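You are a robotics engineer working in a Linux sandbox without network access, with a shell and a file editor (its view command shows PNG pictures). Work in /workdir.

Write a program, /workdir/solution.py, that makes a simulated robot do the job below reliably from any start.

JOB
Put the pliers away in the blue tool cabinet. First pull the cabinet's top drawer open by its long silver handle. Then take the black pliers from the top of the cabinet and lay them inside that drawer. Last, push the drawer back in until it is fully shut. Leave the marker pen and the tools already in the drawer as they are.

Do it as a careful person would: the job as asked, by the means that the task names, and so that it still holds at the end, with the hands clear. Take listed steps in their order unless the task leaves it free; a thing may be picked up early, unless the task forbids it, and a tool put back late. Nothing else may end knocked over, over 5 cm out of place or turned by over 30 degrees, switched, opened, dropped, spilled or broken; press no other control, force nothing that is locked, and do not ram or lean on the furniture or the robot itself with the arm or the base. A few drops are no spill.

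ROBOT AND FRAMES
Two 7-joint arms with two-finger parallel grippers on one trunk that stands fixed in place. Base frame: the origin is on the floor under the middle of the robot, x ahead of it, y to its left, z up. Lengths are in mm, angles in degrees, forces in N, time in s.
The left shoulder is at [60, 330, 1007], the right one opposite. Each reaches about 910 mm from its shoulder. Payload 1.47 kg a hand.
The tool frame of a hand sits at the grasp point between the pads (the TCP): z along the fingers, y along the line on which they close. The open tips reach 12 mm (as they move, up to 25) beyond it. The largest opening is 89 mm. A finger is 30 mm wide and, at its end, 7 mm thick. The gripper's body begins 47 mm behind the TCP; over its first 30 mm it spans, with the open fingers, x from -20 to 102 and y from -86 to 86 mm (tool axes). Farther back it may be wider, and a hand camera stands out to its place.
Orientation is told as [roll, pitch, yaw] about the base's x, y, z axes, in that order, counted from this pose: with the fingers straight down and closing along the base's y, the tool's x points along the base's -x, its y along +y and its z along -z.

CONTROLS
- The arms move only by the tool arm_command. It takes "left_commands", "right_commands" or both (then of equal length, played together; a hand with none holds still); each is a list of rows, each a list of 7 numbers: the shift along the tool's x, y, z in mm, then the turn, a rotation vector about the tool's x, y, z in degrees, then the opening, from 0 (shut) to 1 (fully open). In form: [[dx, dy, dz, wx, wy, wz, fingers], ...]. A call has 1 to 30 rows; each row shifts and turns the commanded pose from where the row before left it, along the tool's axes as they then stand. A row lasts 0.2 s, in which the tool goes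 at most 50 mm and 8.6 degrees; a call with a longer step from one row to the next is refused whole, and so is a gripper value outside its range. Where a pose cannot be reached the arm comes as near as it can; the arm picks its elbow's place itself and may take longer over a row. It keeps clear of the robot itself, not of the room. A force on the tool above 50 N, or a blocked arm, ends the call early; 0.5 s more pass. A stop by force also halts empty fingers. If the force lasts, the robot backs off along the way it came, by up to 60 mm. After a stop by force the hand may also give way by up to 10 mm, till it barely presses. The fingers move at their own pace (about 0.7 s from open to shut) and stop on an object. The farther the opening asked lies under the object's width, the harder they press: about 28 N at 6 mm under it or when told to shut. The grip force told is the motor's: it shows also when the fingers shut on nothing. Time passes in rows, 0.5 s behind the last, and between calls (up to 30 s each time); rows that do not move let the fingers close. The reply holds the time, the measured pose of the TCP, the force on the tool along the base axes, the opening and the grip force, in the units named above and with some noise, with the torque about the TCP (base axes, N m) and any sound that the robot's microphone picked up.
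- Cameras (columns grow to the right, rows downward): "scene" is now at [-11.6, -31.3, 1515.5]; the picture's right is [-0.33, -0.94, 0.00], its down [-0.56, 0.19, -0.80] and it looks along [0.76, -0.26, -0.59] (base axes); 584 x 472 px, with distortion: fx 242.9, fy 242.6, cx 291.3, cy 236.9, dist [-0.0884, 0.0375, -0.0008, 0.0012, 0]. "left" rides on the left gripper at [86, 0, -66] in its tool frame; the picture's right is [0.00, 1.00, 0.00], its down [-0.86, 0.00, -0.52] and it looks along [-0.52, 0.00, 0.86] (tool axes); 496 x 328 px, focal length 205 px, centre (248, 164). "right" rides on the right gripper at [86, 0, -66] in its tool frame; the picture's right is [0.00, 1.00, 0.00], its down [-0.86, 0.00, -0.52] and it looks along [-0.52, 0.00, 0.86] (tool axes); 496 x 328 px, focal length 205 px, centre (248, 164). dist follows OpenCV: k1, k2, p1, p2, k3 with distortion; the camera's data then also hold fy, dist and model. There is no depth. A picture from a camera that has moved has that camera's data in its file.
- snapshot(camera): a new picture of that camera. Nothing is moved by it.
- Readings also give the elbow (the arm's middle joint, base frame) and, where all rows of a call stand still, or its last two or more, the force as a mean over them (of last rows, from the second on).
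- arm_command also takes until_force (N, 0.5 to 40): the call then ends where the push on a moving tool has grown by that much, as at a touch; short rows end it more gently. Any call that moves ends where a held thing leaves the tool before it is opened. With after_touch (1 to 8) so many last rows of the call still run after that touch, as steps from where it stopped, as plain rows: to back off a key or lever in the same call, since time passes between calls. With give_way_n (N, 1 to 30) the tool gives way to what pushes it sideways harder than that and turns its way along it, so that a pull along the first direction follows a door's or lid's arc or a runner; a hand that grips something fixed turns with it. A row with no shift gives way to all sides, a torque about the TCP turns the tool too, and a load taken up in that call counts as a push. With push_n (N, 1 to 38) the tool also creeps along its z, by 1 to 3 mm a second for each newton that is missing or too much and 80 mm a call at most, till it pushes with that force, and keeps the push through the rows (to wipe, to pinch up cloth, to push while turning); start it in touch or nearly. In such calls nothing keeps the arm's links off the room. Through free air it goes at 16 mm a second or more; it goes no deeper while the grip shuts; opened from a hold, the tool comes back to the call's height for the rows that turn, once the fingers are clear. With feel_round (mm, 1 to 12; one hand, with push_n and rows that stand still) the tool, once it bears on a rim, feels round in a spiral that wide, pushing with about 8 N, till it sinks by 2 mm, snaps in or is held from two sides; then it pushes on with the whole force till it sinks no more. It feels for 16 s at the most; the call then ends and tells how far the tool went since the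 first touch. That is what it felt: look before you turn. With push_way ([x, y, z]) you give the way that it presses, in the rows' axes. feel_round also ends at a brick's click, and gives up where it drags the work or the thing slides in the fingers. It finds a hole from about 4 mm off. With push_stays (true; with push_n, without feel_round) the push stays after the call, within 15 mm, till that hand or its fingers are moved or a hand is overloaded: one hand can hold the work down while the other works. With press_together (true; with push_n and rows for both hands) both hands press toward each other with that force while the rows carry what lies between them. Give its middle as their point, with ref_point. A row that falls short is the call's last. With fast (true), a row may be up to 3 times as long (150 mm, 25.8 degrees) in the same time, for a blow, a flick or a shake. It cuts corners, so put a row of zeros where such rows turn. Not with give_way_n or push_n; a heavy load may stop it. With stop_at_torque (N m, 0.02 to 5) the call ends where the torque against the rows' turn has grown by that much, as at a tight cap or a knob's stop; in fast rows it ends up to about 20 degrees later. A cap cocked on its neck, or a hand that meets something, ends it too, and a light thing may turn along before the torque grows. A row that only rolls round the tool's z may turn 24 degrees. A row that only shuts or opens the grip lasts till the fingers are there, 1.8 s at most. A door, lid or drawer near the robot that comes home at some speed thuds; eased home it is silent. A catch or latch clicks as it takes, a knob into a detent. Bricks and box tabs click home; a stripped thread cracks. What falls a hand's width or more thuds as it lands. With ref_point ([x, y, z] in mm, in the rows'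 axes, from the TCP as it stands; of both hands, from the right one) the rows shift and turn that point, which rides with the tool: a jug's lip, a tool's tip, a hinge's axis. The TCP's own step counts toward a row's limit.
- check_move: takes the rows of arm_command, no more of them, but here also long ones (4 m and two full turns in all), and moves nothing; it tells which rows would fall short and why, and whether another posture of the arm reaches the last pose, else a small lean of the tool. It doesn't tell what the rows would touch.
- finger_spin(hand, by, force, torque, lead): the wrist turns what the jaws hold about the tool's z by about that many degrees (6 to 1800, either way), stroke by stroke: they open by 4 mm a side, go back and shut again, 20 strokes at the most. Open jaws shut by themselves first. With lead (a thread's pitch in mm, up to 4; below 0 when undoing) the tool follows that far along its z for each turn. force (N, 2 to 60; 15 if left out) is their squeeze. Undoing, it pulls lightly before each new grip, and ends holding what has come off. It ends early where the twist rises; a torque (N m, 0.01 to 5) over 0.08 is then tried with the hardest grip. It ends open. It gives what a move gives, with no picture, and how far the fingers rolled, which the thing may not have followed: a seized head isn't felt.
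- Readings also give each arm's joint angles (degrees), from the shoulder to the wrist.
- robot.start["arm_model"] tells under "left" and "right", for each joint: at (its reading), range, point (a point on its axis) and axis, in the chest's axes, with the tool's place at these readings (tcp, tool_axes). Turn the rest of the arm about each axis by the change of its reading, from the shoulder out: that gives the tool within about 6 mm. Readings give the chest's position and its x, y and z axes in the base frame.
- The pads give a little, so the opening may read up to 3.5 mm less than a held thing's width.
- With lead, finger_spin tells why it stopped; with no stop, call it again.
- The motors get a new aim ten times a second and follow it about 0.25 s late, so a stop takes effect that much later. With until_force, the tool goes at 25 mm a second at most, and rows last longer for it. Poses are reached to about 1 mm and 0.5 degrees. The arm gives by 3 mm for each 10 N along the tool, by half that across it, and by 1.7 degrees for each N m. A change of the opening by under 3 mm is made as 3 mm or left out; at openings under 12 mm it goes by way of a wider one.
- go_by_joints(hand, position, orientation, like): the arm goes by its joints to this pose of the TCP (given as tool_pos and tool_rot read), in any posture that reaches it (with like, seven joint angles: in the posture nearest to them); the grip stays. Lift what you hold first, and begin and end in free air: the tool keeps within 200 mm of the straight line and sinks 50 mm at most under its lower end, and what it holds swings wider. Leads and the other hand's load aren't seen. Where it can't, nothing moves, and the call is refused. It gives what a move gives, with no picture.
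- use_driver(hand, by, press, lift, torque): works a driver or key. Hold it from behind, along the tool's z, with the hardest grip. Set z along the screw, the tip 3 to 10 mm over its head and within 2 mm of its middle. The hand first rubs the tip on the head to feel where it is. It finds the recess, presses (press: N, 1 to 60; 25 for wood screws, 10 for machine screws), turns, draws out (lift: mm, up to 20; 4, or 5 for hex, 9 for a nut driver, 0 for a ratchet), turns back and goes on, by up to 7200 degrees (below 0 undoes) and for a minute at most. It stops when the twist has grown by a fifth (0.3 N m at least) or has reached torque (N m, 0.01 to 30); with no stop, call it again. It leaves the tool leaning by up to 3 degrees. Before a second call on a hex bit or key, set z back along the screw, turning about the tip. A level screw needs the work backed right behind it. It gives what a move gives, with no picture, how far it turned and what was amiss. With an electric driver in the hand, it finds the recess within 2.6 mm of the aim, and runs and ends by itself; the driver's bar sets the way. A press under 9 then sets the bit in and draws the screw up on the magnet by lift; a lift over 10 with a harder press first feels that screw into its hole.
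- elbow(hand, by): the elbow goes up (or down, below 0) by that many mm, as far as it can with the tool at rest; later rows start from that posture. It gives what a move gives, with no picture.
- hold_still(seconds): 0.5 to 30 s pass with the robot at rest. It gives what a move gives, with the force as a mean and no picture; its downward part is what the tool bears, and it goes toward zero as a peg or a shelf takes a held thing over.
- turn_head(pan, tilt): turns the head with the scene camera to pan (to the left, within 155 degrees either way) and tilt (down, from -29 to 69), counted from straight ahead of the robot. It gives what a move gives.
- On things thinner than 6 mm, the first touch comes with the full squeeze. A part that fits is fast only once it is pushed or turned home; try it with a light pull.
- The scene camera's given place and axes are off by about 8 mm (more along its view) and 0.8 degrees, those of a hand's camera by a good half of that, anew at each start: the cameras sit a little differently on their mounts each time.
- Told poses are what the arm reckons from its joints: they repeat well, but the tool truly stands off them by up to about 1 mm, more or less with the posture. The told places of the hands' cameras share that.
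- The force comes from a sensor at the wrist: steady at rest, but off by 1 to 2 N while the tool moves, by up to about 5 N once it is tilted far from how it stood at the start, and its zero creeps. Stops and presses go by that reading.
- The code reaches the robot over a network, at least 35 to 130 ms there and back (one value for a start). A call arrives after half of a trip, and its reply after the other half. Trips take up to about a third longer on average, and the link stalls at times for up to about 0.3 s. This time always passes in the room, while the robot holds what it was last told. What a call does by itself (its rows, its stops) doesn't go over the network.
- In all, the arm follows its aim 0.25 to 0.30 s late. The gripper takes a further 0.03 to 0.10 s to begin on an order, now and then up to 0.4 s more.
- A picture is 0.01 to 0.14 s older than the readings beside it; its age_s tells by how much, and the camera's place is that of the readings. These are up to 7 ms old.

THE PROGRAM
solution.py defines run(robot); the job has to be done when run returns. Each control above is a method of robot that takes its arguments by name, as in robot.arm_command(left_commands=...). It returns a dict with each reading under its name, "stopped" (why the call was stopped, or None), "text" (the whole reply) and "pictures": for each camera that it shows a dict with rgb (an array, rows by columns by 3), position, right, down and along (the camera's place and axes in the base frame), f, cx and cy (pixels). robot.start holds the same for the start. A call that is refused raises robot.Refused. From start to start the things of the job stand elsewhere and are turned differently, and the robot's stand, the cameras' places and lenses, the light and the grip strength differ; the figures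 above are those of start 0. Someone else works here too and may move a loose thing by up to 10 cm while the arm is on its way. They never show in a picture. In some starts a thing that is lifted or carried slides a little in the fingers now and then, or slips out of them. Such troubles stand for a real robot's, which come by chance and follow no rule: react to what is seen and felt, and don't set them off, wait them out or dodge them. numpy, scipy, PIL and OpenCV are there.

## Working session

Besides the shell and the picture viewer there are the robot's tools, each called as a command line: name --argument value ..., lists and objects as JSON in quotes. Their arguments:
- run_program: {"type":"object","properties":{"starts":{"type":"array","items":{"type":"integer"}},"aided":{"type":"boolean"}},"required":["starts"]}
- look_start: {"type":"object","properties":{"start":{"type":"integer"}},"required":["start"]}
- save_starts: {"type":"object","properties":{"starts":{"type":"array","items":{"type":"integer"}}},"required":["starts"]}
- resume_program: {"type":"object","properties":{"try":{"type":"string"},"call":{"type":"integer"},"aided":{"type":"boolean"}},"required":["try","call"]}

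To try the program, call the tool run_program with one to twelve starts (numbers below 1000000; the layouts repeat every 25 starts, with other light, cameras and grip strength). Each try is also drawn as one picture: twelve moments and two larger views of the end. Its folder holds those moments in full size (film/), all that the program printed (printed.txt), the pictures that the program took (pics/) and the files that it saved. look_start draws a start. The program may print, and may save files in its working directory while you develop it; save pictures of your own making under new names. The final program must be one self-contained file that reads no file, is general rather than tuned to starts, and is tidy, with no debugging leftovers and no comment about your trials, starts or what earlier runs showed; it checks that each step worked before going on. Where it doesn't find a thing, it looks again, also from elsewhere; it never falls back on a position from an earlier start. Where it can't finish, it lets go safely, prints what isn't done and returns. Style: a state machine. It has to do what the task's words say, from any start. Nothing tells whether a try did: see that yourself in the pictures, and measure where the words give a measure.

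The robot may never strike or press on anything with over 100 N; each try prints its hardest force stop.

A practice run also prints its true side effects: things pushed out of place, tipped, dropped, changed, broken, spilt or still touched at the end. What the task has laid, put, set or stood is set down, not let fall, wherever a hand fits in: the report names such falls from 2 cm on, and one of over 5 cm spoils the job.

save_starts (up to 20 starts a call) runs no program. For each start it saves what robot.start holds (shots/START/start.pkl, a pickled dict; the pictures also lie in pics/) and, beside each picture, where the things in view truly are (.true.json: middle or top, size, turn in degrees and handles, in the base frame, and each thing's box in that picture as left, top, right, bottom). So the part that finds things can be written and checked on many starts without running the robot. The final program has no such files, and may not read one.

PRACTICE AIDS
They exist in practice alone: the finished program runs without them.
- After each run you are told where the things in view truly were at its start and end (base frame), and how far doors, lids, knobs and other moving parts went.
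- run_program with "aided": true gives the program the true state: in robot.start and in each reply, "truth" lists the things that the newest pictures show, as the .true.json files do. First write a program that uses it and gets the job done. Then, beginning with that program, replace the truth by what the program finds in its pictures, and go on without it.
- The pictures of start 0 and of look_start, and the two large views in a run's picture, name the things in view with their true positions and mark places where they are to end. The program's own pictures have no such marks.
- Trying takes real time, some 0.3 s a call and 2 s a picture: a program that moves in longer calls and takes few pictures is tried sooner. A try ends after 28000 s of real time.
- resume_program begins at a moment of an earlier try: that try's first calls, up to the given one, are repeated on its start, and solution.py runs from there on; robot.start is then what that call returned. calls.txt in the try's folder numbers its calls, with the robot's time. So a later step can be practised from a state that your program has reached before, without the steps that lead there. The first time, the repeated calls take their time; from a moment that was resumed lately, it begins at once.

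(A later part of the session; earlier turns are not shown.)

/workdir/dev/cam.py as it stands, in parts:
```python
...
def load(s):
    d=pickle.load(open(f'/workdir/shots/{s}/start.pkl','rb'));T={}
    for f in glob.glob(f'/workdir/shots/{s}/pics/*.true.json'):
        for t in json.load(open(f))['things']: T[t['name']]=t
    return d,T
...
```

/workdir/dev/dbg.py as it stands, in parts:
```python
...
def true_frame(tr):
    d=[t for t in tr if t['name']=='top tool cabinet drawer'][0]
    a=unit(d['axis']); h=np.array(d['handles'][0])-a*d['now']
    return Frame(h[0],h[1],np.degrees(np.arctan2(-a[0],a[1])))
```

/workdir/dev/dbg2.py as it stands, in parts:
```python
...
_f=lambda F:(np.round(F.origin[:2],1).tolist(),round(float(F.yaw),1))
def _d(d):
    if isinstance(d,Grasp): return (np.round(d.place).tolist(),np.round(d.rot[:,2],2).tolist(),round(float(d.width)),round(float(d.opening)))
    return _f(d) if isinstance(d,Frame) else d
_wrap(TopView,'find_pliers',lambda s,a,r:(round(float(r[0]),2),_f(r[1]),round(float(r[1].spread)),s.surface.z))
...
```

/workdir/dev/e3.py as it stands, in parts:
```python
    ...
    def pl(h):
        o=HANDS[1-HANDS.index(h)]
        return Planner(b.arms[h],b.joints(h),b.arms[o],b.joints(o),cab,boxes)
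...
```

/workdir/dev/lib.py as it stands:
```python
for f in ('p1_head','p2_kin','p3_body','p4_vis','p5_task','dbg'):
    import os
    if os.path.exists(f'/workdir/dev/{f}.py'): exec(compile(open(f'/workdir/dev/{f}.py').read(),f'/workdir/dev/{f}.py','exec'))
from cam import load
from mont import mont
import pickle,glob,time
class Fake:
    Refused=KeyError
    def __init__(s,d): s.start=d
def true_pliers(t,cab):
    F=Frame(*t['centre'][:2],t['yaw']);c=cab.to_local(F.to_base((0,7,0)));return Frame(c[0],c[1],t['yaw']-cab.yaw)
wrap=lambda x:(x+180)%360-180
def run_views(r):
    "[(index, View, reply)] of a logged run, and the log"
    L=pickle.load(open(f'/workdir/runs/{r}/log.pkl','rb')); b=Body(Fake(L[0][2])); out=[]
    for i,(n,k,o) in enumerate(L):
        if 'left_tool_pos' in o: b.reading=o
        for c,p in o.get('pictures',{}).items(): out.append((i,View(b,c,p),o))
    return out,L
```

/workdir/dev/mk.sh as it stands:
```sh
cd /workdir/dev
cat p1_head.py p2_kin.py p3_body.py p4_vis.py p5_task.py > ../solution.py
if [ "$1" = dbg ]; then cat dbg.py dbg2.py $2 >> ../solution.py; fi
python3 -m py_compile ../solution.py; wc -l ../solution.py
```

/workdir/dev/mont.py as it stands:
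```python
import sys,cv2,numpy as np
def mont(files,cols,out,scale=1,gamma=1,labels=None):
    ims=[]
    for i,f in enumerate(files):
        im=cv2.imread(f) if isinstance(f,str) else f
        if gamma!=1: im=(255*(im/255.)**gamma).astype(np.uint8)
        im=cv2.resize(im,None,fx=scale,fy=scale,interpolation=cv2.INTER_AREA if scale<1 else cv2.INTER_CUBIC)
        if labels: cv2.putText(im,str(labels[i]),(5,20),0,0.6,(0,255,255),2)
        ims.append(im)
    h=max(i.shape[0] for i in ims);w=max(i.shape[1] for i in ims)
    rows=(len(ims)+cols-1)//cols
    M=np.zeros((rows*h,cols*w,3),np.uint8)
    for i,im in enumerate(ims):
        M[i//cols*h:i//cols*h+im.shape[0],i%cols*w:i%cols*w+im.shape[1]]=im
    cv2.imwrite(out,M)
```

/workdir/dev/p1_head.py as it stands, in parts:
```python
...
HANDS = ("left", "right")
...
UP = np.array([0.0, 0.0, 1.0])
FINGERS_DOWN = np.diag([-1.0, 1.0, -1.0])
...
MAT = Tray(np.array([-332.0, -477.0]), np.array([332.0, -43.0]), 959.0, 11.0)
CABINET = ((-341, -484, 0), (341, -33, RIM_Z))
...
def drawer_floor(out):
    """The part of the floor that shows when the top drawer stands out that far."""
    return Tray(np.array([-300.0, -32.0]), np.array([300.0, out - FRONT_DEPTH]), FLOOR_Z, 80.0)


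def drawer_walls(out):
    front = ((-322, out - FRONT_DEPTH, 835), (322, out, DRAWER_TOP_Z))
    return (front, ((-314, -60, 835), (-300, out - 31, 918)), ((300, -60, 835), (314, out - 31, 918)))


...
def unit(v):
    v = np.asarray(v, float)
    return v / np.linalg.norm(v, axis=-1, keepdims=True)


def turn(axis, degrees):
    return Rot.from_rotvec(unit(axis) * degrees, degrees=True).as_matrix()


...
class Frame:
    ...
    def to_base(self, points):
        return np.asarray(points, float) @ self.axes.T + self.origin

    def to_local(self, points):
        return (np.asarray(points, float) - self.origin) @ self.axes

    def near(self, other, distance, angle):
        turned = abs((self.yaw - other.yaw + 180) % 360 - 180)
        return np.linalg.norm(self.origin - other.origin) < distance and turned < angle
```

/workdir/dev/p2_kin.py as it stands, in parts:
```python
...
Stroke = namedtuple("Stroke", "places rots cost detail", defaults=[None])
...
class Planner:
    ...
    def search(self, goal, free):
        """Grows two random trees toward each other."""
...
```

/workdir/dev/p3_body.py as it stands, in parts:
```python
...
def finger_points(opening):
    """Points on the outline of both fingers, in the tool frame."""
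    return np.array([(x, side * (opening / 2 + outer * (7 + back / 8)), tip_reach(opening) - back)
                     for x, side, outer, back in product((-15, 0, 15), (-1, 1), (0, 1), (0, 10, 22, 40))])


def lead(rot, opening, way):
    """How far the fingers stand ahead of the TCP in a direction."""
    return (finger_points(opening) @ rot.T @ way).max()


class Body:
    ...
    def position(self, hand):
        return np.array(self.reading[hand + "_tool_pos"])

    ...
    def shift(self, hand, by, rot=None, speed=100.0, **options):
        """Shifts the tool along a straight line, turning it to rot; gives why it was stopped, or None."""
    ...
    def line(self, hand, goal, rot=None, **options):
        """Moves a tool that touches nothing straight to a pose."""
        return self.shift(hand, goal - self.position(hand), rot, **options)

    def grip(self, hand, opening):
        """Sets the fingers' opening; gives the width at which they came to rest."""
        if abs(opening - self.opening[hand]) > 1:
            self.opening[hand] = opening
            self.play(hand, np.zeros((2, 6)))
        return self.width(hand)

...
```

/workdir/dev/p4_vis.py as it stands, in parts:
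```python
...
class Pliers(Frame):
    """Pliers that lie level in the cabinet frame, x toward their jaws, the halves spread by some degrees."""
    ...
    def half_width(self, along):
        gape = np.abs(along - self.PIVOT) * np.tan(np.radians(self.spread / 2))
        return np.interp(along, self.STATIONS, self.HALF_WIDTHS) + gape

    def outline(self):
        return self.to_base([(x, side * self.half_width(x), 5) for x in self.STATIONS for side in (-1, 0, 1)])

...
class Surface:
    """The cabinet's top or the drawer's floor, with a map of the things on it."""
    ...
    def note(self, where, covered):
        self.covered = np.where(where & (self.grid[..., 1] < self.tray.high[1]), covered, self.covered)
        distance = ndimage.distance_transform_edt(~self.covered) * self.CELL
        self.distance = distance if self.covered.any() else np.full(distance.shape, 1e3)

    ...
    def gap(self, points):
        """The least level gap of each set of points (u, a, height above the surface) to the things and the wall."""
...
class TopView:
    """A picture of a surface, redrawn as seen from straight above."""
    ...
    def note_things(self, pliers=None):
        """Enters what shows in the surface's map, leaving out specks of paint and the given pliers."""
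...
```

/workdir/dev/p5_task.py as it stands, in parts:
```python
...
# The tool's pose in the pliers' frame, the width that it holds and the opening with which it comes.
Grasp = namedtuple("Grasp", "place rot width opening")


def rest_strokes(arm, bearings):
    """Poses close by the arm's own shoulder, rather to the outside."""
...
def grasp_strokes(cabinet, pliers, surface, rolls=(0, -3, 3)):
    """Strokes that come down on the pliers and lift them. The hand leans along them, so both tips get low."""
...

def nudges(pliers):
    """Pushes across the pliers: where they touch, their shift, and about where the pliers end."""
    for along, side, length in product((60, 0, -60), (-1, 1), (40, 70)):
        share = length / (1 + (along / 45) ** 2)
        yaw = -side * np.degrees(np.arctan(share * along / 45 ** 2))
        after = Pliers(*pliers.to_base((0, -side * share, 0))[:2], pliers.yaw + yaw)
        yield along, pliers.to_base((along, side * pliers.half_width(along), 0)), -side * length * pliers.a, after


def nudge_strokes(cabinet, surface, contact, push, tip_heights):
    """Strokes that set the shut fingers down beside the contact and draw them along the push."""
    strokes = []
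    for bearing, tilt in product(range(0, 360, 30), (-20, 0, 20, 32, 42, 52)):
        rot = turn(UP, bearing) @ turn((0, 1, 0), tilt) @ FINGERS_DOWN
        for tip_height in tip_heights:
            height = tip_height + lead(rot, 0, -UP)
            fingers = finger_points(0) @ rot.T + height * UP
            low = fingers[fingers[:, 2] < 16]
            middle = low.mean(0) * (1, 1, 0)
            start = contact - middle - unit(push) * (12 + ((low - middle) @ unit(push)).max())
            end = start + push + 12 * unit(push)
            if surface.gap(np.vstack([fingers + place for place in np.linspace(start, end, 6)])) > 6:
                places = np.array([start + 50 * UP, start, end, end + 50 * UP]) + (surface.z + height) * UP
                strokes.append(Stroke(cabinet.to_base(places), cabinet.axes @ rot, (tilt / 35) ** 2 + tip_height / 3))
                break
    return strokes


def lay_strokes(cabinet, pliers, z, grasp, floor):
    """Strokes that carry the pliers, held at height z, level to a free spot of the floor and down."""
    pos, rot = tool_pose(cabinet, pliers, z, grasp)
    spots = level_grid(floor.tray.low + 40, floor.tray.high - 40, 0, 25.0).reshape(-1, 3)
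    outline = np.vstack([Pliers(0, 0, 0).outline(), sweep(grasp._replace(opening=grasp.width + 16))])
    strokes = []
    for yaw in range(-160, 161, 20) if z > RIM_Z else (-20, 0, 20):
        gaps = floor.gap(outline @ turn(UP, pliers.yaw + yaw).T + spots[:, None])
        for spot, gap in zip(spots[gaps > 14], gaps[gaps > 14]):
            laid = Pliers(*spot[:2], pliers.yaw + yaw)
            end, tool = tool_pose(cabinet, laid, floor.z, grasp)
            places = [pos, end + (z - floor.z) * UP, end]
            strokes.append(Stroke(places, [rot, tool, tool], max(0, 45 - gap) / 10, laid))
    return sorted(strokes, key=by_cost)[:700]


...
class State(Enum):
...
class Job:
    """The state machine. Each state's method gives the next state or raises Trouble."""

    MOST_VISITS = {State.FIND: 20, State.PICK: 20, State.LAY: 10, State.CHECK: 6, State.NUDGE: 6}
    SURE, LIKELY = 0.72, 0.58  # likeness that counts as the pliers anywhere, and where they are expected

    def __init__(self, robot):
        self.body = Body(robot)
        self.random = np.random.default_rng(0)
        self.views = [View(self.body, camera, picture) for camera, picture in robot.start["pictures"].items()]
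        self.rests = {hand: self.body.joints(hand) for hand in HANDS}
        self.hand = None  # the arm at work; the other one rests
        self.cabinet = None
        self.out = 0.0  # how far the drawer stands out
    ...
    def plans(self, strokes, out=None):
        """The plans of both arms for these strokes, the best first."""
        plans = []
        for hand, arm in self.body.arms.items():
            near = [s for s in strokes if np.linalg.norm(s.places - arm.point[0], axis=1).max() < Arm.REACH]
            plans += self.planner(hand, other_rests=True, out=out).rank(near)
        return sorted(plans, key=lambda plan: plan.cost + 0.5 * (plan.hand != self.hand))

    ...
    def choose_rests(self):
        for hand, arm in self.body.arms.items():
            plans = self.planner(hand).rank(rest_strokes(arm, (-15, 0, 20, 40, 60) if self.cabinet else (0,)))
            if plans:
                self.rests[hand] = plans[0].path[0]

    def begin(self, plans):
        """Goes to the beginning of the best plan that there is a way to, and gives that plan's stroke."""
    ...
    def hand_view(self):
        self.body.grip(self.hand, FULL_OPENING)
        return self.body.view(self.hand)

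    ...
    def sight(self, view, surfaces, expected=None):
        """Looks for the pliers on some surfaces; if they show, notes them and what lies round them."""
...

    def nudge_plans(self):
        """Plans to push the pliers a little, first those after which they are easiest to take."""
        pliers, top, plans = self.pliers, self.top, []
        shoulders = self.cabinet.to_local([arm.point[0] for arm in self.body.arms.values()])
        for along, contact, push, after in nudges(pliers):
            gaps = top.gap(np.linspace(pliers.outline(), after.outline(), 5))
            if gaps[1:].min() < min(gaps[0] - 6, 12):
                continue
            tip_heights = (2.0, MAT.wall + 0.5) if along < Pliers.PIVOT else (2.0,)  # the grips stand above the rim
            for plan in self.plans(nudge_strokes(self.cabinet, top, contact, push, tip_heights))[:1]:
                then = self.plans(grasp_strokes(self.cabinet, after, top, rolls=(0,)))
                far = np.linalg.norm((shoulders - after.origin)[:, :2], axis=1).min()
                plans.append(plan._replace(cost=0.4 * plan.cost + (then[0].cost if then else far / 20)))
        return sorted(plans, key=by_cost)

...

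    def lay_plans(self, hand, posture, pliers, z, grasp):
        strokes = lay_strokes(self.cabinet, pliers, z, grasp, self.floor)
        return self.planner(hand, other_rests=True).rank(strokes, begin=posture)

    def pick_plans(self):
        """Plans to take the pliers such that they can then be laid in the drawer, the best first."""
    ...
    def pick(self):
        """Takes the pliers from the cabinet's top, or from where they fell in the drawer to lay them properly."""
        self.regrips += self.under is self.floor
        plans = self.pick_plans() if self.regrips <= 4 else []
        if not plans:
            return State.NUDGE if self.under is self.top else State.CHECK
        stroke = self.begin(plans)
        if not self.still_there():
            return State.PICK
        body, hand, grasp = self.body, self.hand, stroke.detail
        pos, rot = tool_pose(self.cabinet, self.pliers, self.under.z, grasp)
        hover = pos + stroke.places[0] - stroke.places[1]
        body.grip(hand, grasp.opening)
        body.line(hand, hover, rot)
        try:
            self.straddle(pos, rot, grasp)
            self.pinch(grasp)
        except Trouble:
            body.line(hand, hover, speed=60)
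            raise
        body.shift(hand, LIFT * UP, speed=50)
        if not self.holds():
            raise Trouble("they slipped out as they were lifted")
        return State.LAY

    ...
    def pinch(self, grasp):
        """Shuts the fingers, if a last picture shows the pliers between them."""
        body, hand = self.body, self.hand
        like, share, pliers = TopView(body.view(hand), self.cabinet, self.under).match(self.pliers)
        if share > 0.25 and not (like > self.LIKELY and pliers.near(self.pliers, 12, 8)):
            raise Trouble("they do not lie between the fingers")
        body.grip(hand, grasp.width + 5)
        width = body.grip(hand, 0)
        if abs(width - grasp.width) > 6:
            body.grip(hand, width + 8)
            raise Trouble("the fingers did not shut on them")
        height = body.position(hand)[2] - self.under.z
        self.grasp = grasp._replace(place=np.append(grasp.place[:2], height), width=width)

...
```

```bash
cd /workdir/dev && cat > mc.py <<'E'
from lib import *
import sys
def floor_map(s,out):
    # things in the drawer from a logged run of this layout
    F=Surface(drawer_floor(out),(CABINET,*drawer_walls(out)),False)
    for d in sorted(glob.glob('/workdir/runs/0*'),reverse=True):
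        if int(d.split('start')[1])%25!=s or not os.path.exists(d+'/out.txt'): continue
        import re
        m=re.search(r'(\d+) snap \w+\n# measure_drawer \S+ (\d+)',open(d+'/out.txt').read())
        if not m: continue
        vs,L=run_views(d[14:])
        if 'truth' not in L[0][2]: continue
        cab=true_frame([t for n,k,o in L for t in o.get('truth',[])]); out=float(m.group(2))
        F=Surface(drawer_floor(out),(CABINET,*drawer_walls(out)),False)
        TopView([v for j,v,o in vs if j==int(m.group(1))][0],cab,F).note_things(); return F,out
    F.note(True,False); return F,out
def make(s):
    d,T=load(s); d=dict(d); J=Job(Fake(d)); J.cabinet=true_frame(T.values()); pl=true_pliers(T['pliers'],J.cabinet)
    J.choose_rests()
    for h in HANDS: d[h+'_joint angles']=J.rests[h]
    J.floor,J.out=floor_map(s,310)
    g=J.top.grid; J.top.note((abs(g[...,0]+219)<10)&(abs(g[...,1]+222)<70),True)
    return J,pl
def solve(J):
    log=[]
    for n in range(5):
        P=J.pick_plans()
        if P:
            g=P[0].stroke.detail
            log.append(('pick',round(float(P[0].cost),1),P[0].hand[0],round(g.place[0]),round(np.degrees(np.arccos(-g.rot[2,2]))),round(g.width))); break
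        N=J.nudge_plans()
        if not N: log.append('STUCK'); break
        after=N[0].stroke.detail; J.pliers=after; log.append(('nudge',round(float(N[0].cost),1),after.origin[:2].round().tolist(),round(after.yaw)))
    return log
if __name__=='__main__':
  for s in map(int,sys.argv[2:]):
    rng=np.random.default_rng(s); J,pl=make(s)
    for k in range(int(sys.argv[1])):
        while True:
            p=Pliers(*(pl.origin+(k>0)*turn(UP,rng.uniform(0,360))[:,0]*rng.uniform(40,100))[:2],pl.yaw+(k>0)*rng.uniform(-55,55))
            if k==0 or J.top.gap(p.outline())>3: break
        J.pliers=p; t=time.time()
        print(s,k,p.origin[:2].round(),round(wrap(p.yaw)),solve(J),'%.0fs'%(time.time()-t),flush=True)
E
python3 - <<'E'
s=open('/workdir/dev/p5_task.py').read()
s=s.replace("""                plans.append(plan._replace(cost=0.4 * plan.cost + (then[0].cost if then else far / 20)))""","""                cost = 0.4 * plan.cost + (then[0].cost if then else far / 20)
                plans.append(plan._replace(cost=cost, stroke=plan.stroke._replace(detail=after)))""")
open('/workdir/dev/p5_task.py','w').write(s)
E
export OMP_NUM_THREADS=1 OPENBLAS_NUM_THREADS=1
(python3 mc.py 9 0 2 4 6 8 10 12 14 16 18 20 22 24 > /tmp/mc1.txt 2>&1 &) ; (python3 mc.py 9 1 3 5 7 9 11 13 15 17 19 21 23 > /tmp/mc2.txt 2>&1 &); sleep 240; cat /tmp/mc1.txt /tmp/mc2.txt
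```

```text
0 0 [ -25. -346.] -115 [('nudge', 3.4, [-47.0, -335.0], -78), ('pick', 2.5, 'r', -21, 24, 54)] 21s
0 1 [  64. -337.] -70 [('pick', 4.7, 'r', -51, 40, 54)] 4s
0 2 [  57. -381.] -170 [('pick', 13.5, 'r', -37, 56, 54)] 6s
0 3 [   2. -379.] -90 [('pick', 6.2, 'r', -28, 40, 54)] 3s
0 4 [  17. -264.] -110 [('nudge', 3.6, [-7.0, -255.0], -74), ('pick', 2.7, 'r', -21, 24, 54)] 22s
0 5 [ -45. -284.] -167 [('pick', 8.9, 'r', 4, 48, 51)] 5s
0 6 [  32. -289.] -99 [('nudge', 3.5, [7.0, -286.0], -62), ('pick', 2.6, 'r', -21, 24, 54)] 18s
0 7 [ -72. -388.] -60 [('pick', 3.2, 'r', -28, 40, 54)] 3s
0 8 [  56. -356.] -98 [('nudge', 4.2, [31.0, -352.0], -62), ('pick', 3.2, 'r', -24, 32, 54)] 18s
2 0 [ -63. -196.] 142 [('pick', 1.9, 'r', -27, 8, 54)] 5s
2 1 [   0. -154.] 167 [('pick', 2.3, 'r', -29, 16, 54)] 4s
2 2 [ -47. -155.] 117 [('pick', 1.8, 'r', -27, 8, 54)] 4s
2 3 [-104. -257.] 104 [('pick', 1.8, 'r', -29, 16, 54)] 4s
2 4 [-136. -163.] 134 [('pick', 1.6, 'r', -27, 8, 54)] 5s
2 5 [-103. -163.] 125 [('pick', 1.6, 'r', -27, 8, 54)] 4s
2 6 [-103. -109.] 139 [('pick', 1.6, 'r', -27, 8, 54)] 6s
2 7 [ -79. -239.] 98 [('pick', 1.9, 'r', -29, 16, 54)] 6s
2 8 [ -36. -107.] 162 [('pick', 2.0, 'r', -27, 8, 54)] 6s
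4 0 [ 167. -232.] 152 [('pick', 5.4, 'r', 1, 40, 51)] 5s
4 1 [ 234. -195.] 138 [('pick', 11.4, 'r', 67, 56, 25)] 5s
4 2 [ 183. -280.] -167 [('pick', 11.1, 'r', -14, 56, 54)] 5s
4 3 [  76. -258.] 149 [('pick', 3.4, 'r', -29, 24, 54)] 4s
4 4 [  88. -195.] -155 [('pick', 4.1, 'r', -29, 24, 54)] 4s
4 5 [ 100. -161.] -161 [('pick', 3.5, 'r', -26, 32, 54)] 3s
4 6 [ 200. -163.] 175 [('pick', 6.5, 'r', -18, 48, 54)] 6s
4 7 [ 242. -260.] 112 [('nudge', 47.4, [255.0, -255.0], 89), 'STUCK'] 6s
4 8 [  97. -231.] 152 [('pick', 3.6, 'r', -26, 32, 54)] 4s
6 0 [ -21. -310.] -22 [('pick', 5.4, 'r', -51, 40, 54)] 4s
6 1 [ -91. -240.] -7 [('pick', 3.6, 'r', -21, 24, 54)] 6s
6 2 [ -49. -363.] -2 [('pick', 9.8, 'r', -75, 48, 54)] 6s
6 3 [   9. -280.] 17 [('nudge', 46.3, [14.0, -294.0], 40), ('nudge', 47.7, [23.0, -305.0], 63), 'STUCK'] 14s
6 4 [  77. -305.] 14 ['STUCK'] 1s
6 5 [ -12. -352.] -54 [('pick', 7.2, 'r', -55, 48, 54)] 4s
6 6 [  17. -364.] -8 [('pick', 15.2, 'r', -79, 56, 54)] 4s
6 7 [  15. -275.] -22 [('pick', 5.7, 'r', -51, 40, 54)] 4s
6 8 [ -17. -383.] -65 [('pick', 12.5, 'r', -59, 56, 54)] 5s
8 0 [  89. -326.] 148 [('pick', 5.8, 'r', -18, 48, 54)] 5s
1 0 [-113. -206.] -60 [('pick', 1.5, 'r', -23, 8, 54)] 6s
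1 1 [ -57. -224.] -68 [('pick', 1.9, 'r', -23, 8, 54)] 5s
1 2 [ -83. -263.] -55 [('pick', 1.7, 'r', -23, 8, 54)] 5s
1 3 [ -29. -191.] -56 [('pick', 1.8, 'r', -23, 8, 54)] 5s
1 4 [-159. -192.] -71 [('pick', 4.4, 'r', -1, 8, 51)] 3s
1 5 [ -97. -152.] -32 [('pick', 1.8, 'r', -25, 0, 54)] 8s
1 6 [ -32. -225.] -55 [('pick', 1.9, 'r', -23, 8, 54)] 6s
1 7 [-100. -281.] -14 [('pick', 3.2, 'r', -24, 32, 54)] 4s
1 8 [ -43. -188.] -64 [('pick', 1.9, 'r', -23, 8, 54)] 4s
3 0 [ -95. -132.] -41 [('pick', 1.5, 'r', -25, 0, 54)] 8s
3 1 [-135. -154.] -48 [('pick', 1.5, 'r', -23, 8, 54)] 9s
3 2 [-145. -125.] -15 [('pick', 1.8, 'r', -23, 8, 54)] 8s
3 3 [-164. -100.] -15 [('pick', 3.2, 'r', -1, 8, 51)] 6s
3 4 [ -40. -147.] -25 [('pick', 2.0, 'r', -25, 0, 54)] 6s
3 5 [-114. -186.] -96 [('pick', 1.7, 'r', -25, 0, 54)] 7s
3 6 [ -38. -141.] -61 [('pick', 1.8, 'r', -23, 8, 54)] 5s
3 7 [ -37. -179.] -44 [('pick', 1.6, 'r', -23, 8, 54)] 8s
3 8 [ -89. -173.] -18 [('pick', 1.9, 'r', -25, 0, 54)] 9s
5 0 [ 227. -131.] -89 [('pick', 9.1, 'l', -59, 56, 54)] 6s
5 1 [ 262. -183.] -90 ['STUCK'] 3s
5 2 [ 208. -170.] -83 [('pick', 6.5, 'l', -55, 48, 54)] 5s
5 3 [ 187. -214.] -119 [('nudge', 46.2, [200.0, -221.0], -142), 'STUCK'] 11s
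5 4 [ 216. -169.] -89 [('pick', 11.7, 'l', -59, 56, 54)] 6s
5 5 [ 247. -186.] -128 ['STUCK'] 3s
5 6 [ 206. -194.] -56 [('pick', 5.3, 'l', -51, 40, 54)] 3s
5 7 [ 200. -193.] -120 [('nudge', 45.7, [212.0, -200.0], -143), ('nudge', 47.3, [221.0, -211.0], -120), ('nudge', 47.6, [233.0, -218.0], -143), 'STUCK'] 14s
5 8 [ 198. -167.] -68 [('pick', 5.1, 'l', -28, 40, 54)] 4s
7 0 [ -83. -185.] 7 [('pick', 1.8, 'r', -23, 8, 54)] 7s
7 1 [ -74. -128.] 48 [('pick', 1.7, 'r', -23, 8, 54)] 8s
7 2 [   6. -182.] 40 [('pick', 2.4, 'r', -23, 8, 54)] 4s
7 3 [ -85. -118.] 8 [('pick', 1.8, 'r', -25, 0, 54)] 7s
7 4 [ -14. -169.] 3 [('pick', 2.1, 'r', -23, 8, 54)] 6s
7 5 [ -15. -224.] 9 [('pick', 2.5, 'r', -25, 0, 54)] 4s
7 6 [-138. -184.] -47 [('pick', 1.6, 'r', -23, 8, 54)] 4s
7 7 [ -54. -109.] -26 [('pick', 2.1, 'r', -21, 16, 54)] 5s
7 8 [-110. -156.] 43 [('pick', 1.6, 'r', -25, 0, 54)] 9s
9 0 [ -14. -313.] -41 [('pick', 3.3, 'r', -47, 32, 54)] 6s
9 1 [  -0. -394.] 5 [('pick', 11.6, 'r', -32, 48, 54)] 7s
9 2 [  46. -386.] -93 [('pick', 8.5, 'r', -7, 40, 51)] 4s
```

```bash
sleep 500; cat /tmp/mc1.txt /tmp/mc2.txt | wc -l; cat /tmp/mc1.txt /tmp/mc2.txt | grep -v "\[('pick', [0-7]\." | awk '$1>7'
```

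```text
225
8 3 [ 110. -279.] -177 [('pick', 9.2, 'r', -14, 56, 54)] 7s
8 5 [  27. -374.] -167 [('pick', 14.1, 'r', -14, 56, 54)] 6s
10 7 [  56. -261.] 15 [('pick', 12.2, 'r', -36, 56, 54)] 7s
12 8 [  66. -140.] -89 [('nudge', 3.6, [-4.0, -141.0], -89), ('pick', 2.7, 'r', -29, 16, 54)] 25s
14 1 [ 147. -363.] -27 [('pick', 8.8, 'r', -55, 48, 54)] 8s
14 2 [ 103. -386.] -36 [('pick', 9.0, 'r', -55, 48, 54)] 6s
16 3 [  63. -273.] -142 [('nudge', 4.1, [21.0, -218.0], -142), ('pick', 3.3, 'r', -27, 8, 54)] 23s
16 4 [  93. -157.] -114 [('pick', 10.5, 'r', -37, 56, 54)] 5s
24 3 [  75. -347.] -92 [('nudge', 4.3, [61.0, -346.0], -69), ('pick', 3.4, 'r', -24, 32, 54)] 21s
9 1 [  -0. -394.] 5 [('pick', 11.6, 'r', -32, 48, 54)] 7s
9 2 [  46. -386.] -93 [('pick', 8.5, 'r', -7, 40, 51)] 4s
9 4 [  75. -310.] 12 [('pick', 11.5, 'r', -36, 56, 54)] 9s
9 7 [   6. -410.] 12 [('nudge', 8.7, [-9.0, -342.0], 12), ('pick', 9.1, 'r', -55, 48, 54)] 15s
9 8 [  56. -376.] -18 [('pick', 9.6, 'r', -59, 56, 54)] 7s
11 0 [ 107. -133.] -93 [('nudge', 5.3, [82.0, -132.0], -130), ('pick', 3.9, 'r', -26, 32, 54)] 33s
11 1 [  62. -176.] -92 [('nudge', 3.8, [-8.0, -174.0], -92), ('pick', 2.6, 'r', -27, 8, 54)] 29s
11 3 [ 126. -211.] -92 [('nudge', 6.4, [101.0, -211.0], -55), ('pick', 5.8, 'r', -28, 40, 54)] 23s
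11 5 [ 137. -220.] -134 [('pick', 13.7, 'r', -57, 56, 54)] 5s
11 6 [ 159. -173.] -132 [('pick', 11.5, 'r', -37, 56, 54)] 4s
13 1 [  79. -201.] 78 [('nudge', 4.7, [54.0, -196.0], 115), ('pick', 3.7, 'r', -26, 32, 54)] 19s
13 2 [ 166. -181.] 68 [('nudge', 9.1, [143.0, -171.0], 31), ('pick', 7.8, 'r', -44, 24, 54)] 21s
13 3 [ 167. -142.] 68 [('nudge', 5.6, [143.0, -133.0], 31), ('pick', 4.1, 'r', -24, 32, 54)] 16s
13 6 [ 126. -272.] 37 [('pick', 16.0, 'r', 41, 56, 25)] 5s
15 3 [ 173. -139.] 84 [('nudge', 9.6, [148.0, -137.0], 47), ('pick', 11.2, 'r', -10, 48, 51)] 21s
15 7 [ 144. -163.] 97 [('nudge', 5.5, [119.0, -166.0], 134), ('pick', 4.5, 'r', -22, 40, 54)] 22s
15 8 [  95. -213.] 31 [('pick', 10.7, 'r', -21, 16, 54)] 6s
17 0 [  -4. -338.] -170 [('pick', 12.1, 'r', -14, 56, 54)] 6s
17 2 [ -73. -304.] -144 [('pick', 8.3, 'r', -21, 16, 54)] 7s
17 3 [  51. -333.] -159 [('pick', 13.0, 'r', -14, 56, 54)] 7s
17 4 [  83. -288.] -133 [('pick', 16.2, 'r', -57, 56, 54)] 5s
17 5 [  68. -321.] -158 [('pick', 12.3, 'r', -14, 56, 54)] 7s
17 8 [  74. -381.] 179 [('pick', 10.7, 'r', -14, 56, 54)] 6s
19 5 [129. -75.] 7 [('nudge', 4.9, [134.0, -115.0], 7), ('pick', 3.1, 'r', -21, 24, 54)] 7s
```

```bash
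cd /workdir/dev && mkdir -p v2 && cp p*.py v2/ && python3 - <<'E'
s=open('p5_task.py').read()
a=s.index("def nudges(pliers):"); b=s.index("def lay_strokes(")
s=s[:a]+'''def nudges(pliers):
    """Ways to slide the pliers: by a push on one side, or with the finger tips hooked in between the grips."""
    for along, side, length in product((60, 0, -60), (-1, 1), (40, 70)):
        share = length / (1 + (along / 45) ** 2)
        yaw = -side * np.degrees(np.arctan(share * along / 45 ** 2))
        after = Pliers(*pliers.to_base((0, -side * share, 0))[:2], pliers.yaw + yaw)
        contact = pliers.to_base((along, side * pliers.half_width(along), 0))
        tip_heights = (2.0, MAT.wall + 0.5) if along < Pliers.PIVOT else (2.0,)  # the grips stand above the rim
        yield Nudge(contact, -side * length * pliers.a, after, tip_heights, hooked=False)
    for bearing in range(-105, 106, 35):
        push = 55 * turn(UP, bearing) @ pliers.u
        after = Pliers(*(pliers.origin + 0.85 * push)[:2], pliers.yaw - 20 * np.sin(np.radians(bearing)))
        yield Nudge(pliers.to_base((-15, 0, 0)), push, after, (7.0,), hooked=True)


def nudge_strokes(cabinet, surface, nudge):
    """Strokes that set the shut fingers down for a nudge and draw them along."""
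    strokes, way = [], unit(nudge.push)
    tilts = (32, 42, 52, 60) if nudge.hooked else (-20, 0, 20, 32, 42, 52)
    for bearing, tilt in product(range(0, 360, 30), tilts):
        rot = turn(UP, bearing) @ turn((0, 1, 0), tilt) @ FINGERS_DOWN
        for tip_height in nudge.tip_heights:
            height = tip_height + lead(rot, 0, -UP)
            fingers = finger_points(0) @ rot.T + height * UP
            low = fingers[fingers[:, 2] < (tip_height + 1 if nudge.hooked else 16)]
            middle = low.mean(0) * (1, 1, 0)
            touch = nudge.contact - middle - (0 if nudge.hooked else ((low - middle) @ way).max()) * way
            start, end = touch - (0 if nudge.hooked else 12) * way, touch + nudge.push
            if surface.gap(np.vstack([fingers + place for place in np.linspace(start, end, 6)])) > 6:
                places = np.array([start + 45 * UP, start, end, end + 45 * UP]) + (surface.z + height) * UP
                cost = (tilt / 35) ** 2 + tip_height / 3
                strokes.append(Stroke(cabinet.to_base(places), cabinet.axes @ rot, cost, nudge))
                break
    return strokes


'''+s[b:]
s=s.replace('''Grasp = namedtuple("Grasp", "place rot width opening")
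''','''Grasp = namedtuple("Grasp", "place rot width opening")
# Where the fingers meet the pliers, their shift, about where the pliers end, and how high the tips may ride.
Nudge = namedtuple("Nudge", "contact push after tip_heights hooked")
''')
a=s.index("    def nudge_plans(self):"); b=s.index("    def lay_plans(")
s=s[:a]+'''    def hardship(self, pliers):
        """The cost of taking the pliers from a place on the top; out of reach, it grows with their distance."""
        plans = self.plans(grasp_strokes(self.cabinet, pliers, self.top, rolls=(0,)))
        shoulders = self.cabinet.to_local([arm.point[0] for arm in self.body.arms.values()])
        return plans[0].cost if plans else np.linalg.norm((shoulders - pliers.origin)[:, :2], axis=1).min() / 10

    def nudge_plans(self):
        """Plans to slide the pliers to where they are easier to take, the best first."""
        pliers, top, plans, now = self.pliers, self.top, [], self.hardship(self.pliers)
        for nudge in nudges(pliers):
            gaps = top.gap(np.linspace(pliers.outline(), nudge.after.outline(), 5))
            if gaps[1:].min() < min(gaps[0] - 6, 12):
                continue
            for plan in self.plans(nudge_strokes(self.cabinet, top, nudge))[:1]:
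                then = self.hardship(nudge.after)
                if then < now - 1:
                    plans.append(plan._replace(cost=0.4 * plan.cost + then))
        return sorted(plans, key=by_cost)

    def nudge(self):
        plans, planned = self.nudge_plans(), self.pliers
        if not plans:
            return State.FIND
        stroke = self.begin(plans)
        body, hand, (above, start, end, _) = self.body, self.hand, stroke.places
        if self.sight(self.hand_view(), [self.top], planned) and not self.pliers.near(planned, 22, 12):
            return State.PICK
        correction = self.cabinet.axes @ (self.pliers.origin - planned.origin)
        body.grip(hand, 0)
        body.line(hand, above + correction, stroke.rots)
        body.line(hand, start + correction, speed=15, until_force=3)
        if body.position(hand)[2] < start[2] + 8:
            body.shift(hand, end - start, until_force=12)
            body.shift(hand, 5 * (unit(start - end) + UP))
        body.shift(hand, (above[2] - body.position(hand)[2]) * UP)
        return State.FIND

'''+s[b:]
s=s.replace('''        if not plans:
            return State.NUDGE if self.under is self.top else State.CHECK
        stroke''','''        if not plans:
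            return State.NUDGE if self.under is self.top else State.CHECK
        if plans[0].cost > self.AWKWARD and self.under is self.top and self.visits[State.NUDGE] < 2:
            return State.NUDGE
        stroke''')
s=s.replace('''    SURE, LIKELY = 0.72, 0.58  # likeness that counts as the pliers anywhere, and where they are expected
''','''    SURE, LIKELY, FAINT = 0.72, 0.58, 0.3  # likeness that counts: anywhere, where expected, and between the fingers
    AWKWARD = 9.0  # cost of a grasp above which the pliers are first slid to a better place
''')
s=s.replace("not (like > self.LIKELY and pliers.near(self.pliers, 12, 8))","not (like > self.FAINT and pliers.near(self.pliers, 12, 5))")
open('p5_task.py','w').write(s)
m=open('mc.py').read()
m=m.replace("""        if P:
""","""        if P and P[0].cost>9 and n<2:
            N=J.nudge_plans()
            if N:
                d=N[0].stroke.detail; J.pliers=d.after; log.append((round(float(P[0].cost)),'hook' if d.hooked else 'push',round(float(N[0].cost),1))); continue
        if P:
""").replace("after=N[0].stroke.detail; J.pliers=after; log.append(('nudge',","after=N[0].stroke.detail.after; J.pliers=after; log.append(('hook' if N[0].stroke.detail.hooked else 'push',")
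m=m.replace("print(s,k,p.origin","print(s,k,round(min(np.linalg.norm((J.cabinet.to_base(p.origin)-a.point[0])[:2]) for a in J.body.arms.values())),p.origin")
open('mc.py','w').write(m)
E
export OMP_NUM_THREADS=1 OPENBLAS_NUM_THREADS=1
(python3 mc.py 9 4 6 > /tmp/mc1.txt 2>&1 &) ; python3 mc.py 9 5 17 > /tmp/mc2.txt 2>&1 ; cat /tmp/mc1.txt /tmp/mc2.txt
```

```text
4 0 809 [ 167. -232.] 152 [('pick', 5.4, 'r', 1, 40, 51)] 7s
4 1 874 [ 234. -195.] 138 [(11, 'push', 8.0), ('pick', 7.0, 'r', 55, 32, 25)] 23s
4 2 829 [ 183. -280.] -167 [(12, 'push', 6.3), ('pick', 5.6, 'r', 1, 40, 51)] 27s
4 3 721 [  76. -258.] 149 [('pick', 3.4, 'r', -29, 24, 54)] 4s
4 4 728 [  88. -195.] -155 [('pick', 4.1, 'r', -29, 24, 54)] 5s
4 5 740 [ 100. -161.] -161 [('pick', 3.4, 'r', -26, 32, 54)] 4s
4 6 840 [ 200. -163.] 175 [('pick', 6.5, 'r', -18, 48, 54)] 6s
4 7 886 [ 242. -260.] 112 [('hook', 87.7, [195.0, -262.0], 93), ('push', 8.5, [170.0, -263.0], 130), ('pick', 7.6, 'r', 4, 48, 51)] 29s
4 8 739 [  97. -231.] 152 [('pick', 3.6, 'r', -26, 32, 54)] 5s
6 0 869 [ -21. -310.] -22 [('pick', 5.4, 'r', -51, 40, 54)] 5s
6 1 772 [ -91. -240.] -7 [('pick', 3.6, 'r', -21, 24, 54)] 7s
6 2 879 [ -49. -363.] -2 [(10, 'push', 6.5), ('pick', 4.9, 'r', -28, 40, 54)] 24s
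6 3 879 [   9. -280.] 17 [('hook', 6.8, [-15.0, -240.0], -3), ('pick', 4.8, 'r', -28, 40, 54)] 16s
6 4 950 [  77. -305.] 14 ['STUCK'] 1s
6 5 901 [ -12. -352.] -54 [('pick', 7.2, 'r', -55, 48, 54)] 6s
6 6 932 [  17. -364.] -8 [('pick', 15.6, 'r', -79, 56, 54)] 6s
6 7 881 [  15. -275.] -22 [('pick', 5.5, 'r', -51, 40, 54)] 4s
6 8 915 [ -17. -383.] -65 [(12, 'hook', 8.5), ('pick', 5.7, 'r', -51, 40, 54)] 9s
5 0 837 [ 227. -131.] -89 [(9, 'push', 5.0), ('pick', 4.2, 'l', -24, 32, 54)] 27s
5 1 898 [ 262. -183.] -90 [('hook', 8.1, [217.0, -172.0], -70), ('pick', 5.3, 'l', -51, 40, 54)] 9s
5 2 847 [ 208. -170.] -83 [('pick', 6.4, 'l', -55, 48, 54)] 3s
5 3 863 [ 187. -214.] -119 [('hook', 9.8, [154.0, -181.0], -100), ('pick', 9.0, 'l', -59, 56, 54)] 15s
5 4 853 [ 216. -169.] -89 [(11, 'push', 6.0), ('pick', 4.9, 'l', -28, 40, 54)] 23s
5 5 888 [ 247. -186.] -128 [('hook', 88.0, [219.0, -149.0], -108), ('hook', 6.7, [172.0, -150.0], -89), ('pick', 5.0, 'l', -51, 40, 54)] 24s
5 6 862 [ 206. -194.] -56 [('pick', 5.6, 'l', -51, 40, 54)] 4s
5 7 857 [ 200. -193.] -120 [('hook', 10.4, [166.0, -160.0], -100), (10, 'push', 4.9), ('pick', 4.1, 'l', -24, 32, 54)] 49s
5 8 838 [ 198. -167.] -68 [('pick', 4.6, 'l', -28, 40, 54)] 4s
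17 0 671 [  -4. -338.] -170 [(12, 'push', 5.5), ('pick', 5.1, 'r', -18, 48, 54)] 34s
17 1 625 [ -40. -299.] 177 [('pick', 7.2, 'r', 59, 40, 25)] 7s
17 2 595 [ -73. -304.] -144 [('pick', 8.3, 'r', -21, 16, 54)] 5s
17 3 721 [  51. -333.] -159 [(13, 'push', 7.3), ('pick', 8.2, 'r', -18, 48, 54)] 32s
17 4 740 [  83. -288.] -133 [(16, 'push', 8.5), (11, 'push', 4.4), ('pick', 3.9, 'r', -22, 40, 54)] 48s
17 5 735 [  68. -321.] -158 [(12, 'push', 6.5), ('pick', 7.0, 'r', -18, 48, 54)] 31s
17 6 718 [  47. -336.] 153 [('pick', 7.4, 'r', 4, 48, 51)] 6s
17 7 597 [ -76. -320.] -175 [('pick', 7.2, 'r', -18, 48, 54)] 5s
17 8 758 [  74. -381.] 179 [(11, 'push', 7.2), ('pick', 7.3, 'r', -18, 48, 54)] 26s
```

```bash
cd /workdir/dev && cat > x2.py <<'E'

_nudges=nudges
def nudges(p): return [n for n in _nudges(p) if n.hooked]
Job.AWKWARD=0
_h=Job.hardship
Job.hardship=lambda s,p:_h(s,p)+(5 if p is s.pliers else 0)
E
python3 - <<'E'
s=open('/workdir/dev/dbg2.py').read()
s=s.replace("    return _f(d) if isinstance(d,Frame)","    if isinstance(d,Nudge): return (d.hooked,np.round(d.push).tolist(),_f(d.after))\n    return _f(d) if isinstance(d,Frame)")
open('/workdir/dev/dbg2.py','w').write(s)
E
sh mk.sh dbg x2.py
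```

```text
1436 ../solution.py
```

run_program --starts '[5,6,4]' --aided true

```text
start 5: the program ran to its end; ended at 213 s after 93 calls; force stops 0; side effects: none; picture: runs/014_start5/film.png
truly, at the start (base frame, mm): top tool cabinet drawer middle [755.0, 236.0, 872.0], slid to 0.0 (shut 0.0, open 375.0); pliers middle [887.0, 414.0, 968.0], turned -44.0 degrees; marker middle [632.0, 48.0, 968.0], turned 45.0 degrees; marker cap middle [669.0, 12.0, 968.0], turned 45.0 degrees
truly, at the end (base frame, mm): top tool cabinet drawer middle [755.0, 236.0, 872.0], slid to -0.0 (shut 0.0, open 375.0); pliers middle [716.0, 67.0, 860.0], turned -108.0 degrees
truly, parts that move: top tool cabinet drawer slides from 0 (shut) to 375 (open) mm: 0 at the start, 0 to 312.2 on the way, -0 at the end; bottom middle fittings cabinet drawer slides from 0 (shut) to 125 (open) mm: 0 at the start, 0 to 0 on the way, 0 at the end; top middle fittings cabinet drawer slides from 0 (shut) to 125 (open) mm: 0 at the start, 0 to 0 on the way, 0 at the end; bottom left fittings cabinet drawer slides from 0 (shut) to 125 (open) mm: 0 at the start, 0 to 0 on the way, 0 at the end; top left fittings cabinet drawer slides from 0 (shut) to 125 (open) mm: 0 at the start, 0 to 0 on the way, 0 at the end; second tool cabinet drawer slides from 0 (shut) to 375 (open) mm: 0 at the start, 0 to 0 on the way, 0 at the end; third tool cabinet drawer slides from 0 (shut) to 375 (open) mm: 0 at the start, 0 to 0 on the way, 0 at the end; fourth tool cabinet drawer slides from 0 (shut) to 375 (open) mm: 0 at the start, 0 to 0 on the way, 0 at the end
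The pliers are in the drawer and it is shut.

start 6: the program ran to its end; ended at 264 s after 119 calls; force stops 0; side effects: none; picture: runs/014_start6/film.png
truly, at the start (base frame, mm): top tool cabinet drawer middle [825.0, -47.0, 872.0], slid to 0.0 (shut 0.0, open 375.0); pliers middle [917.0, -173.0, 968.0], turned 23.0 degrees; marker middle [703.0, -235.0, 968.0], turned 45.0 degrees
truly, at the end (base frame, mm): top tool cabinet drawer middle [825.0, -47.0, 872.0], slid to -0.0 (shut 0.0, open 375.0); hard plastic tile mould middle [399.0, 753.0, 911.0], turned -41.0 degrees
truly, parts that move: top tool cabinet drawer slides from 0 (shut) to 375 (open) mm: 0 at the start, 0 to 310.3 on the way, -0 at the end; bottom right fittings cabinet drawer slides from 0 (shut) to 125 (open) mm: 0 at the start, 0 to 0 on the way, 0 at the end; top right fittings cabinet drawer slides from 0 (shut) to 125 (open) mm: 0 at the start, 0 to 0 on the way, 0 at the end; bottom middle fittings cabinet drawer slides from 0 (shut) to 125 (open) mm: 0 at the start, 0 to 0 on the way, 0 at the end; top middle fittings cabinet drawer slides from 0 (shut) to 125 (open) mm: 0 at the start, 0 to 0 on the way, 0 at the end; bottom left fittings cabinet drawer slides from 0 (shut) to 125 (open) mm: 0 at the start, 0 to 0 on the way, 0 at the end; top left fittings cabinet drawer slides from 0 (shut) to 125 (open) mm: 0 at the start, 0 to 0 on the way, 0 at the end; second tool cabinet drawer slides from 0 (shut) to 375 (open) mm: 0 at the start, 0 to 0 on the way, 0 at the end
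The pliers are in the drawer and it is shut.

start 4: the program ran to its end; ended at 259 s after 103 calls; force stops 0; side effects: none; picture: runs/014_start4/film.png
truly, at the start (base frame, mm): top tool cabinet drawer middle [700.0, -317.0, 872.0], slid to 0.0 (shut 0.0, open 375.0); pliers middle [870.0, -380.0, 968.0], turned 152.0 degrees; marker middle [481.0, -363.0, 968.0], turned 0.0 degrees; marker cap middle [481.0, -415.0, 968.0], turned 0.0 degrees; bottom right fittings cabinet drawer middle [594.0, -564.0, 1282.0], slid to 0.0 (shut 0.0, open 125.0)
truly, at the end (base frame, mm): top tool cabinet drawer middle [700.0, -317.0, 872.0], slid to -0.0 (shut 0.0, open 375.0); marker cap middle [481.0, -415.0, 968.0], turned 0.0 degrees; bottom right fittings cabinet drawer middle [594.0, -564.0, 1282.0], slid to 0.0 (shut 0.0, open 125.0); marker middle [481.0, -363.0, 968.0], turned 0.0 degrees; top right fittings cabinet drawer middle [594.0, -564.0, 1363.0], slid to 0.0 (shut 0.0, open 125.0)
truly, parts that move: top tool cabinet drawer slides from 0 (shut) to 375 (open) mm: 0 at the start, 0 to 312.2 on the way, -0 at the end; bottom right fittings cabinet drawer slides from 0 (shut) to 125 (open) mm: 0 at the start, 0 to 0 on the way, 0 at the end; second tool cabinet drawer slides from 0 (shut) to 375 (open) mm: 0 at the start, 0 to 0 on the way, 0 at the end; third tool cabinet drawer slides from 0 (shut) to 375 (open) mm: 0 at the start, 0 to 0 on the way, 0 at the end; fourth tool cabinet drawer slides from 0 (shut) to 375 (open) mm: 0 at the start, 0 to 0 on the way, 0 at the end; top right fittings cabinet drawer slides from 0 (shut) to 125 (open) mm: 0 at the start, 0 to 0 on the way, 0 at the end
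The pliers are in the drawer and it is shut.
```

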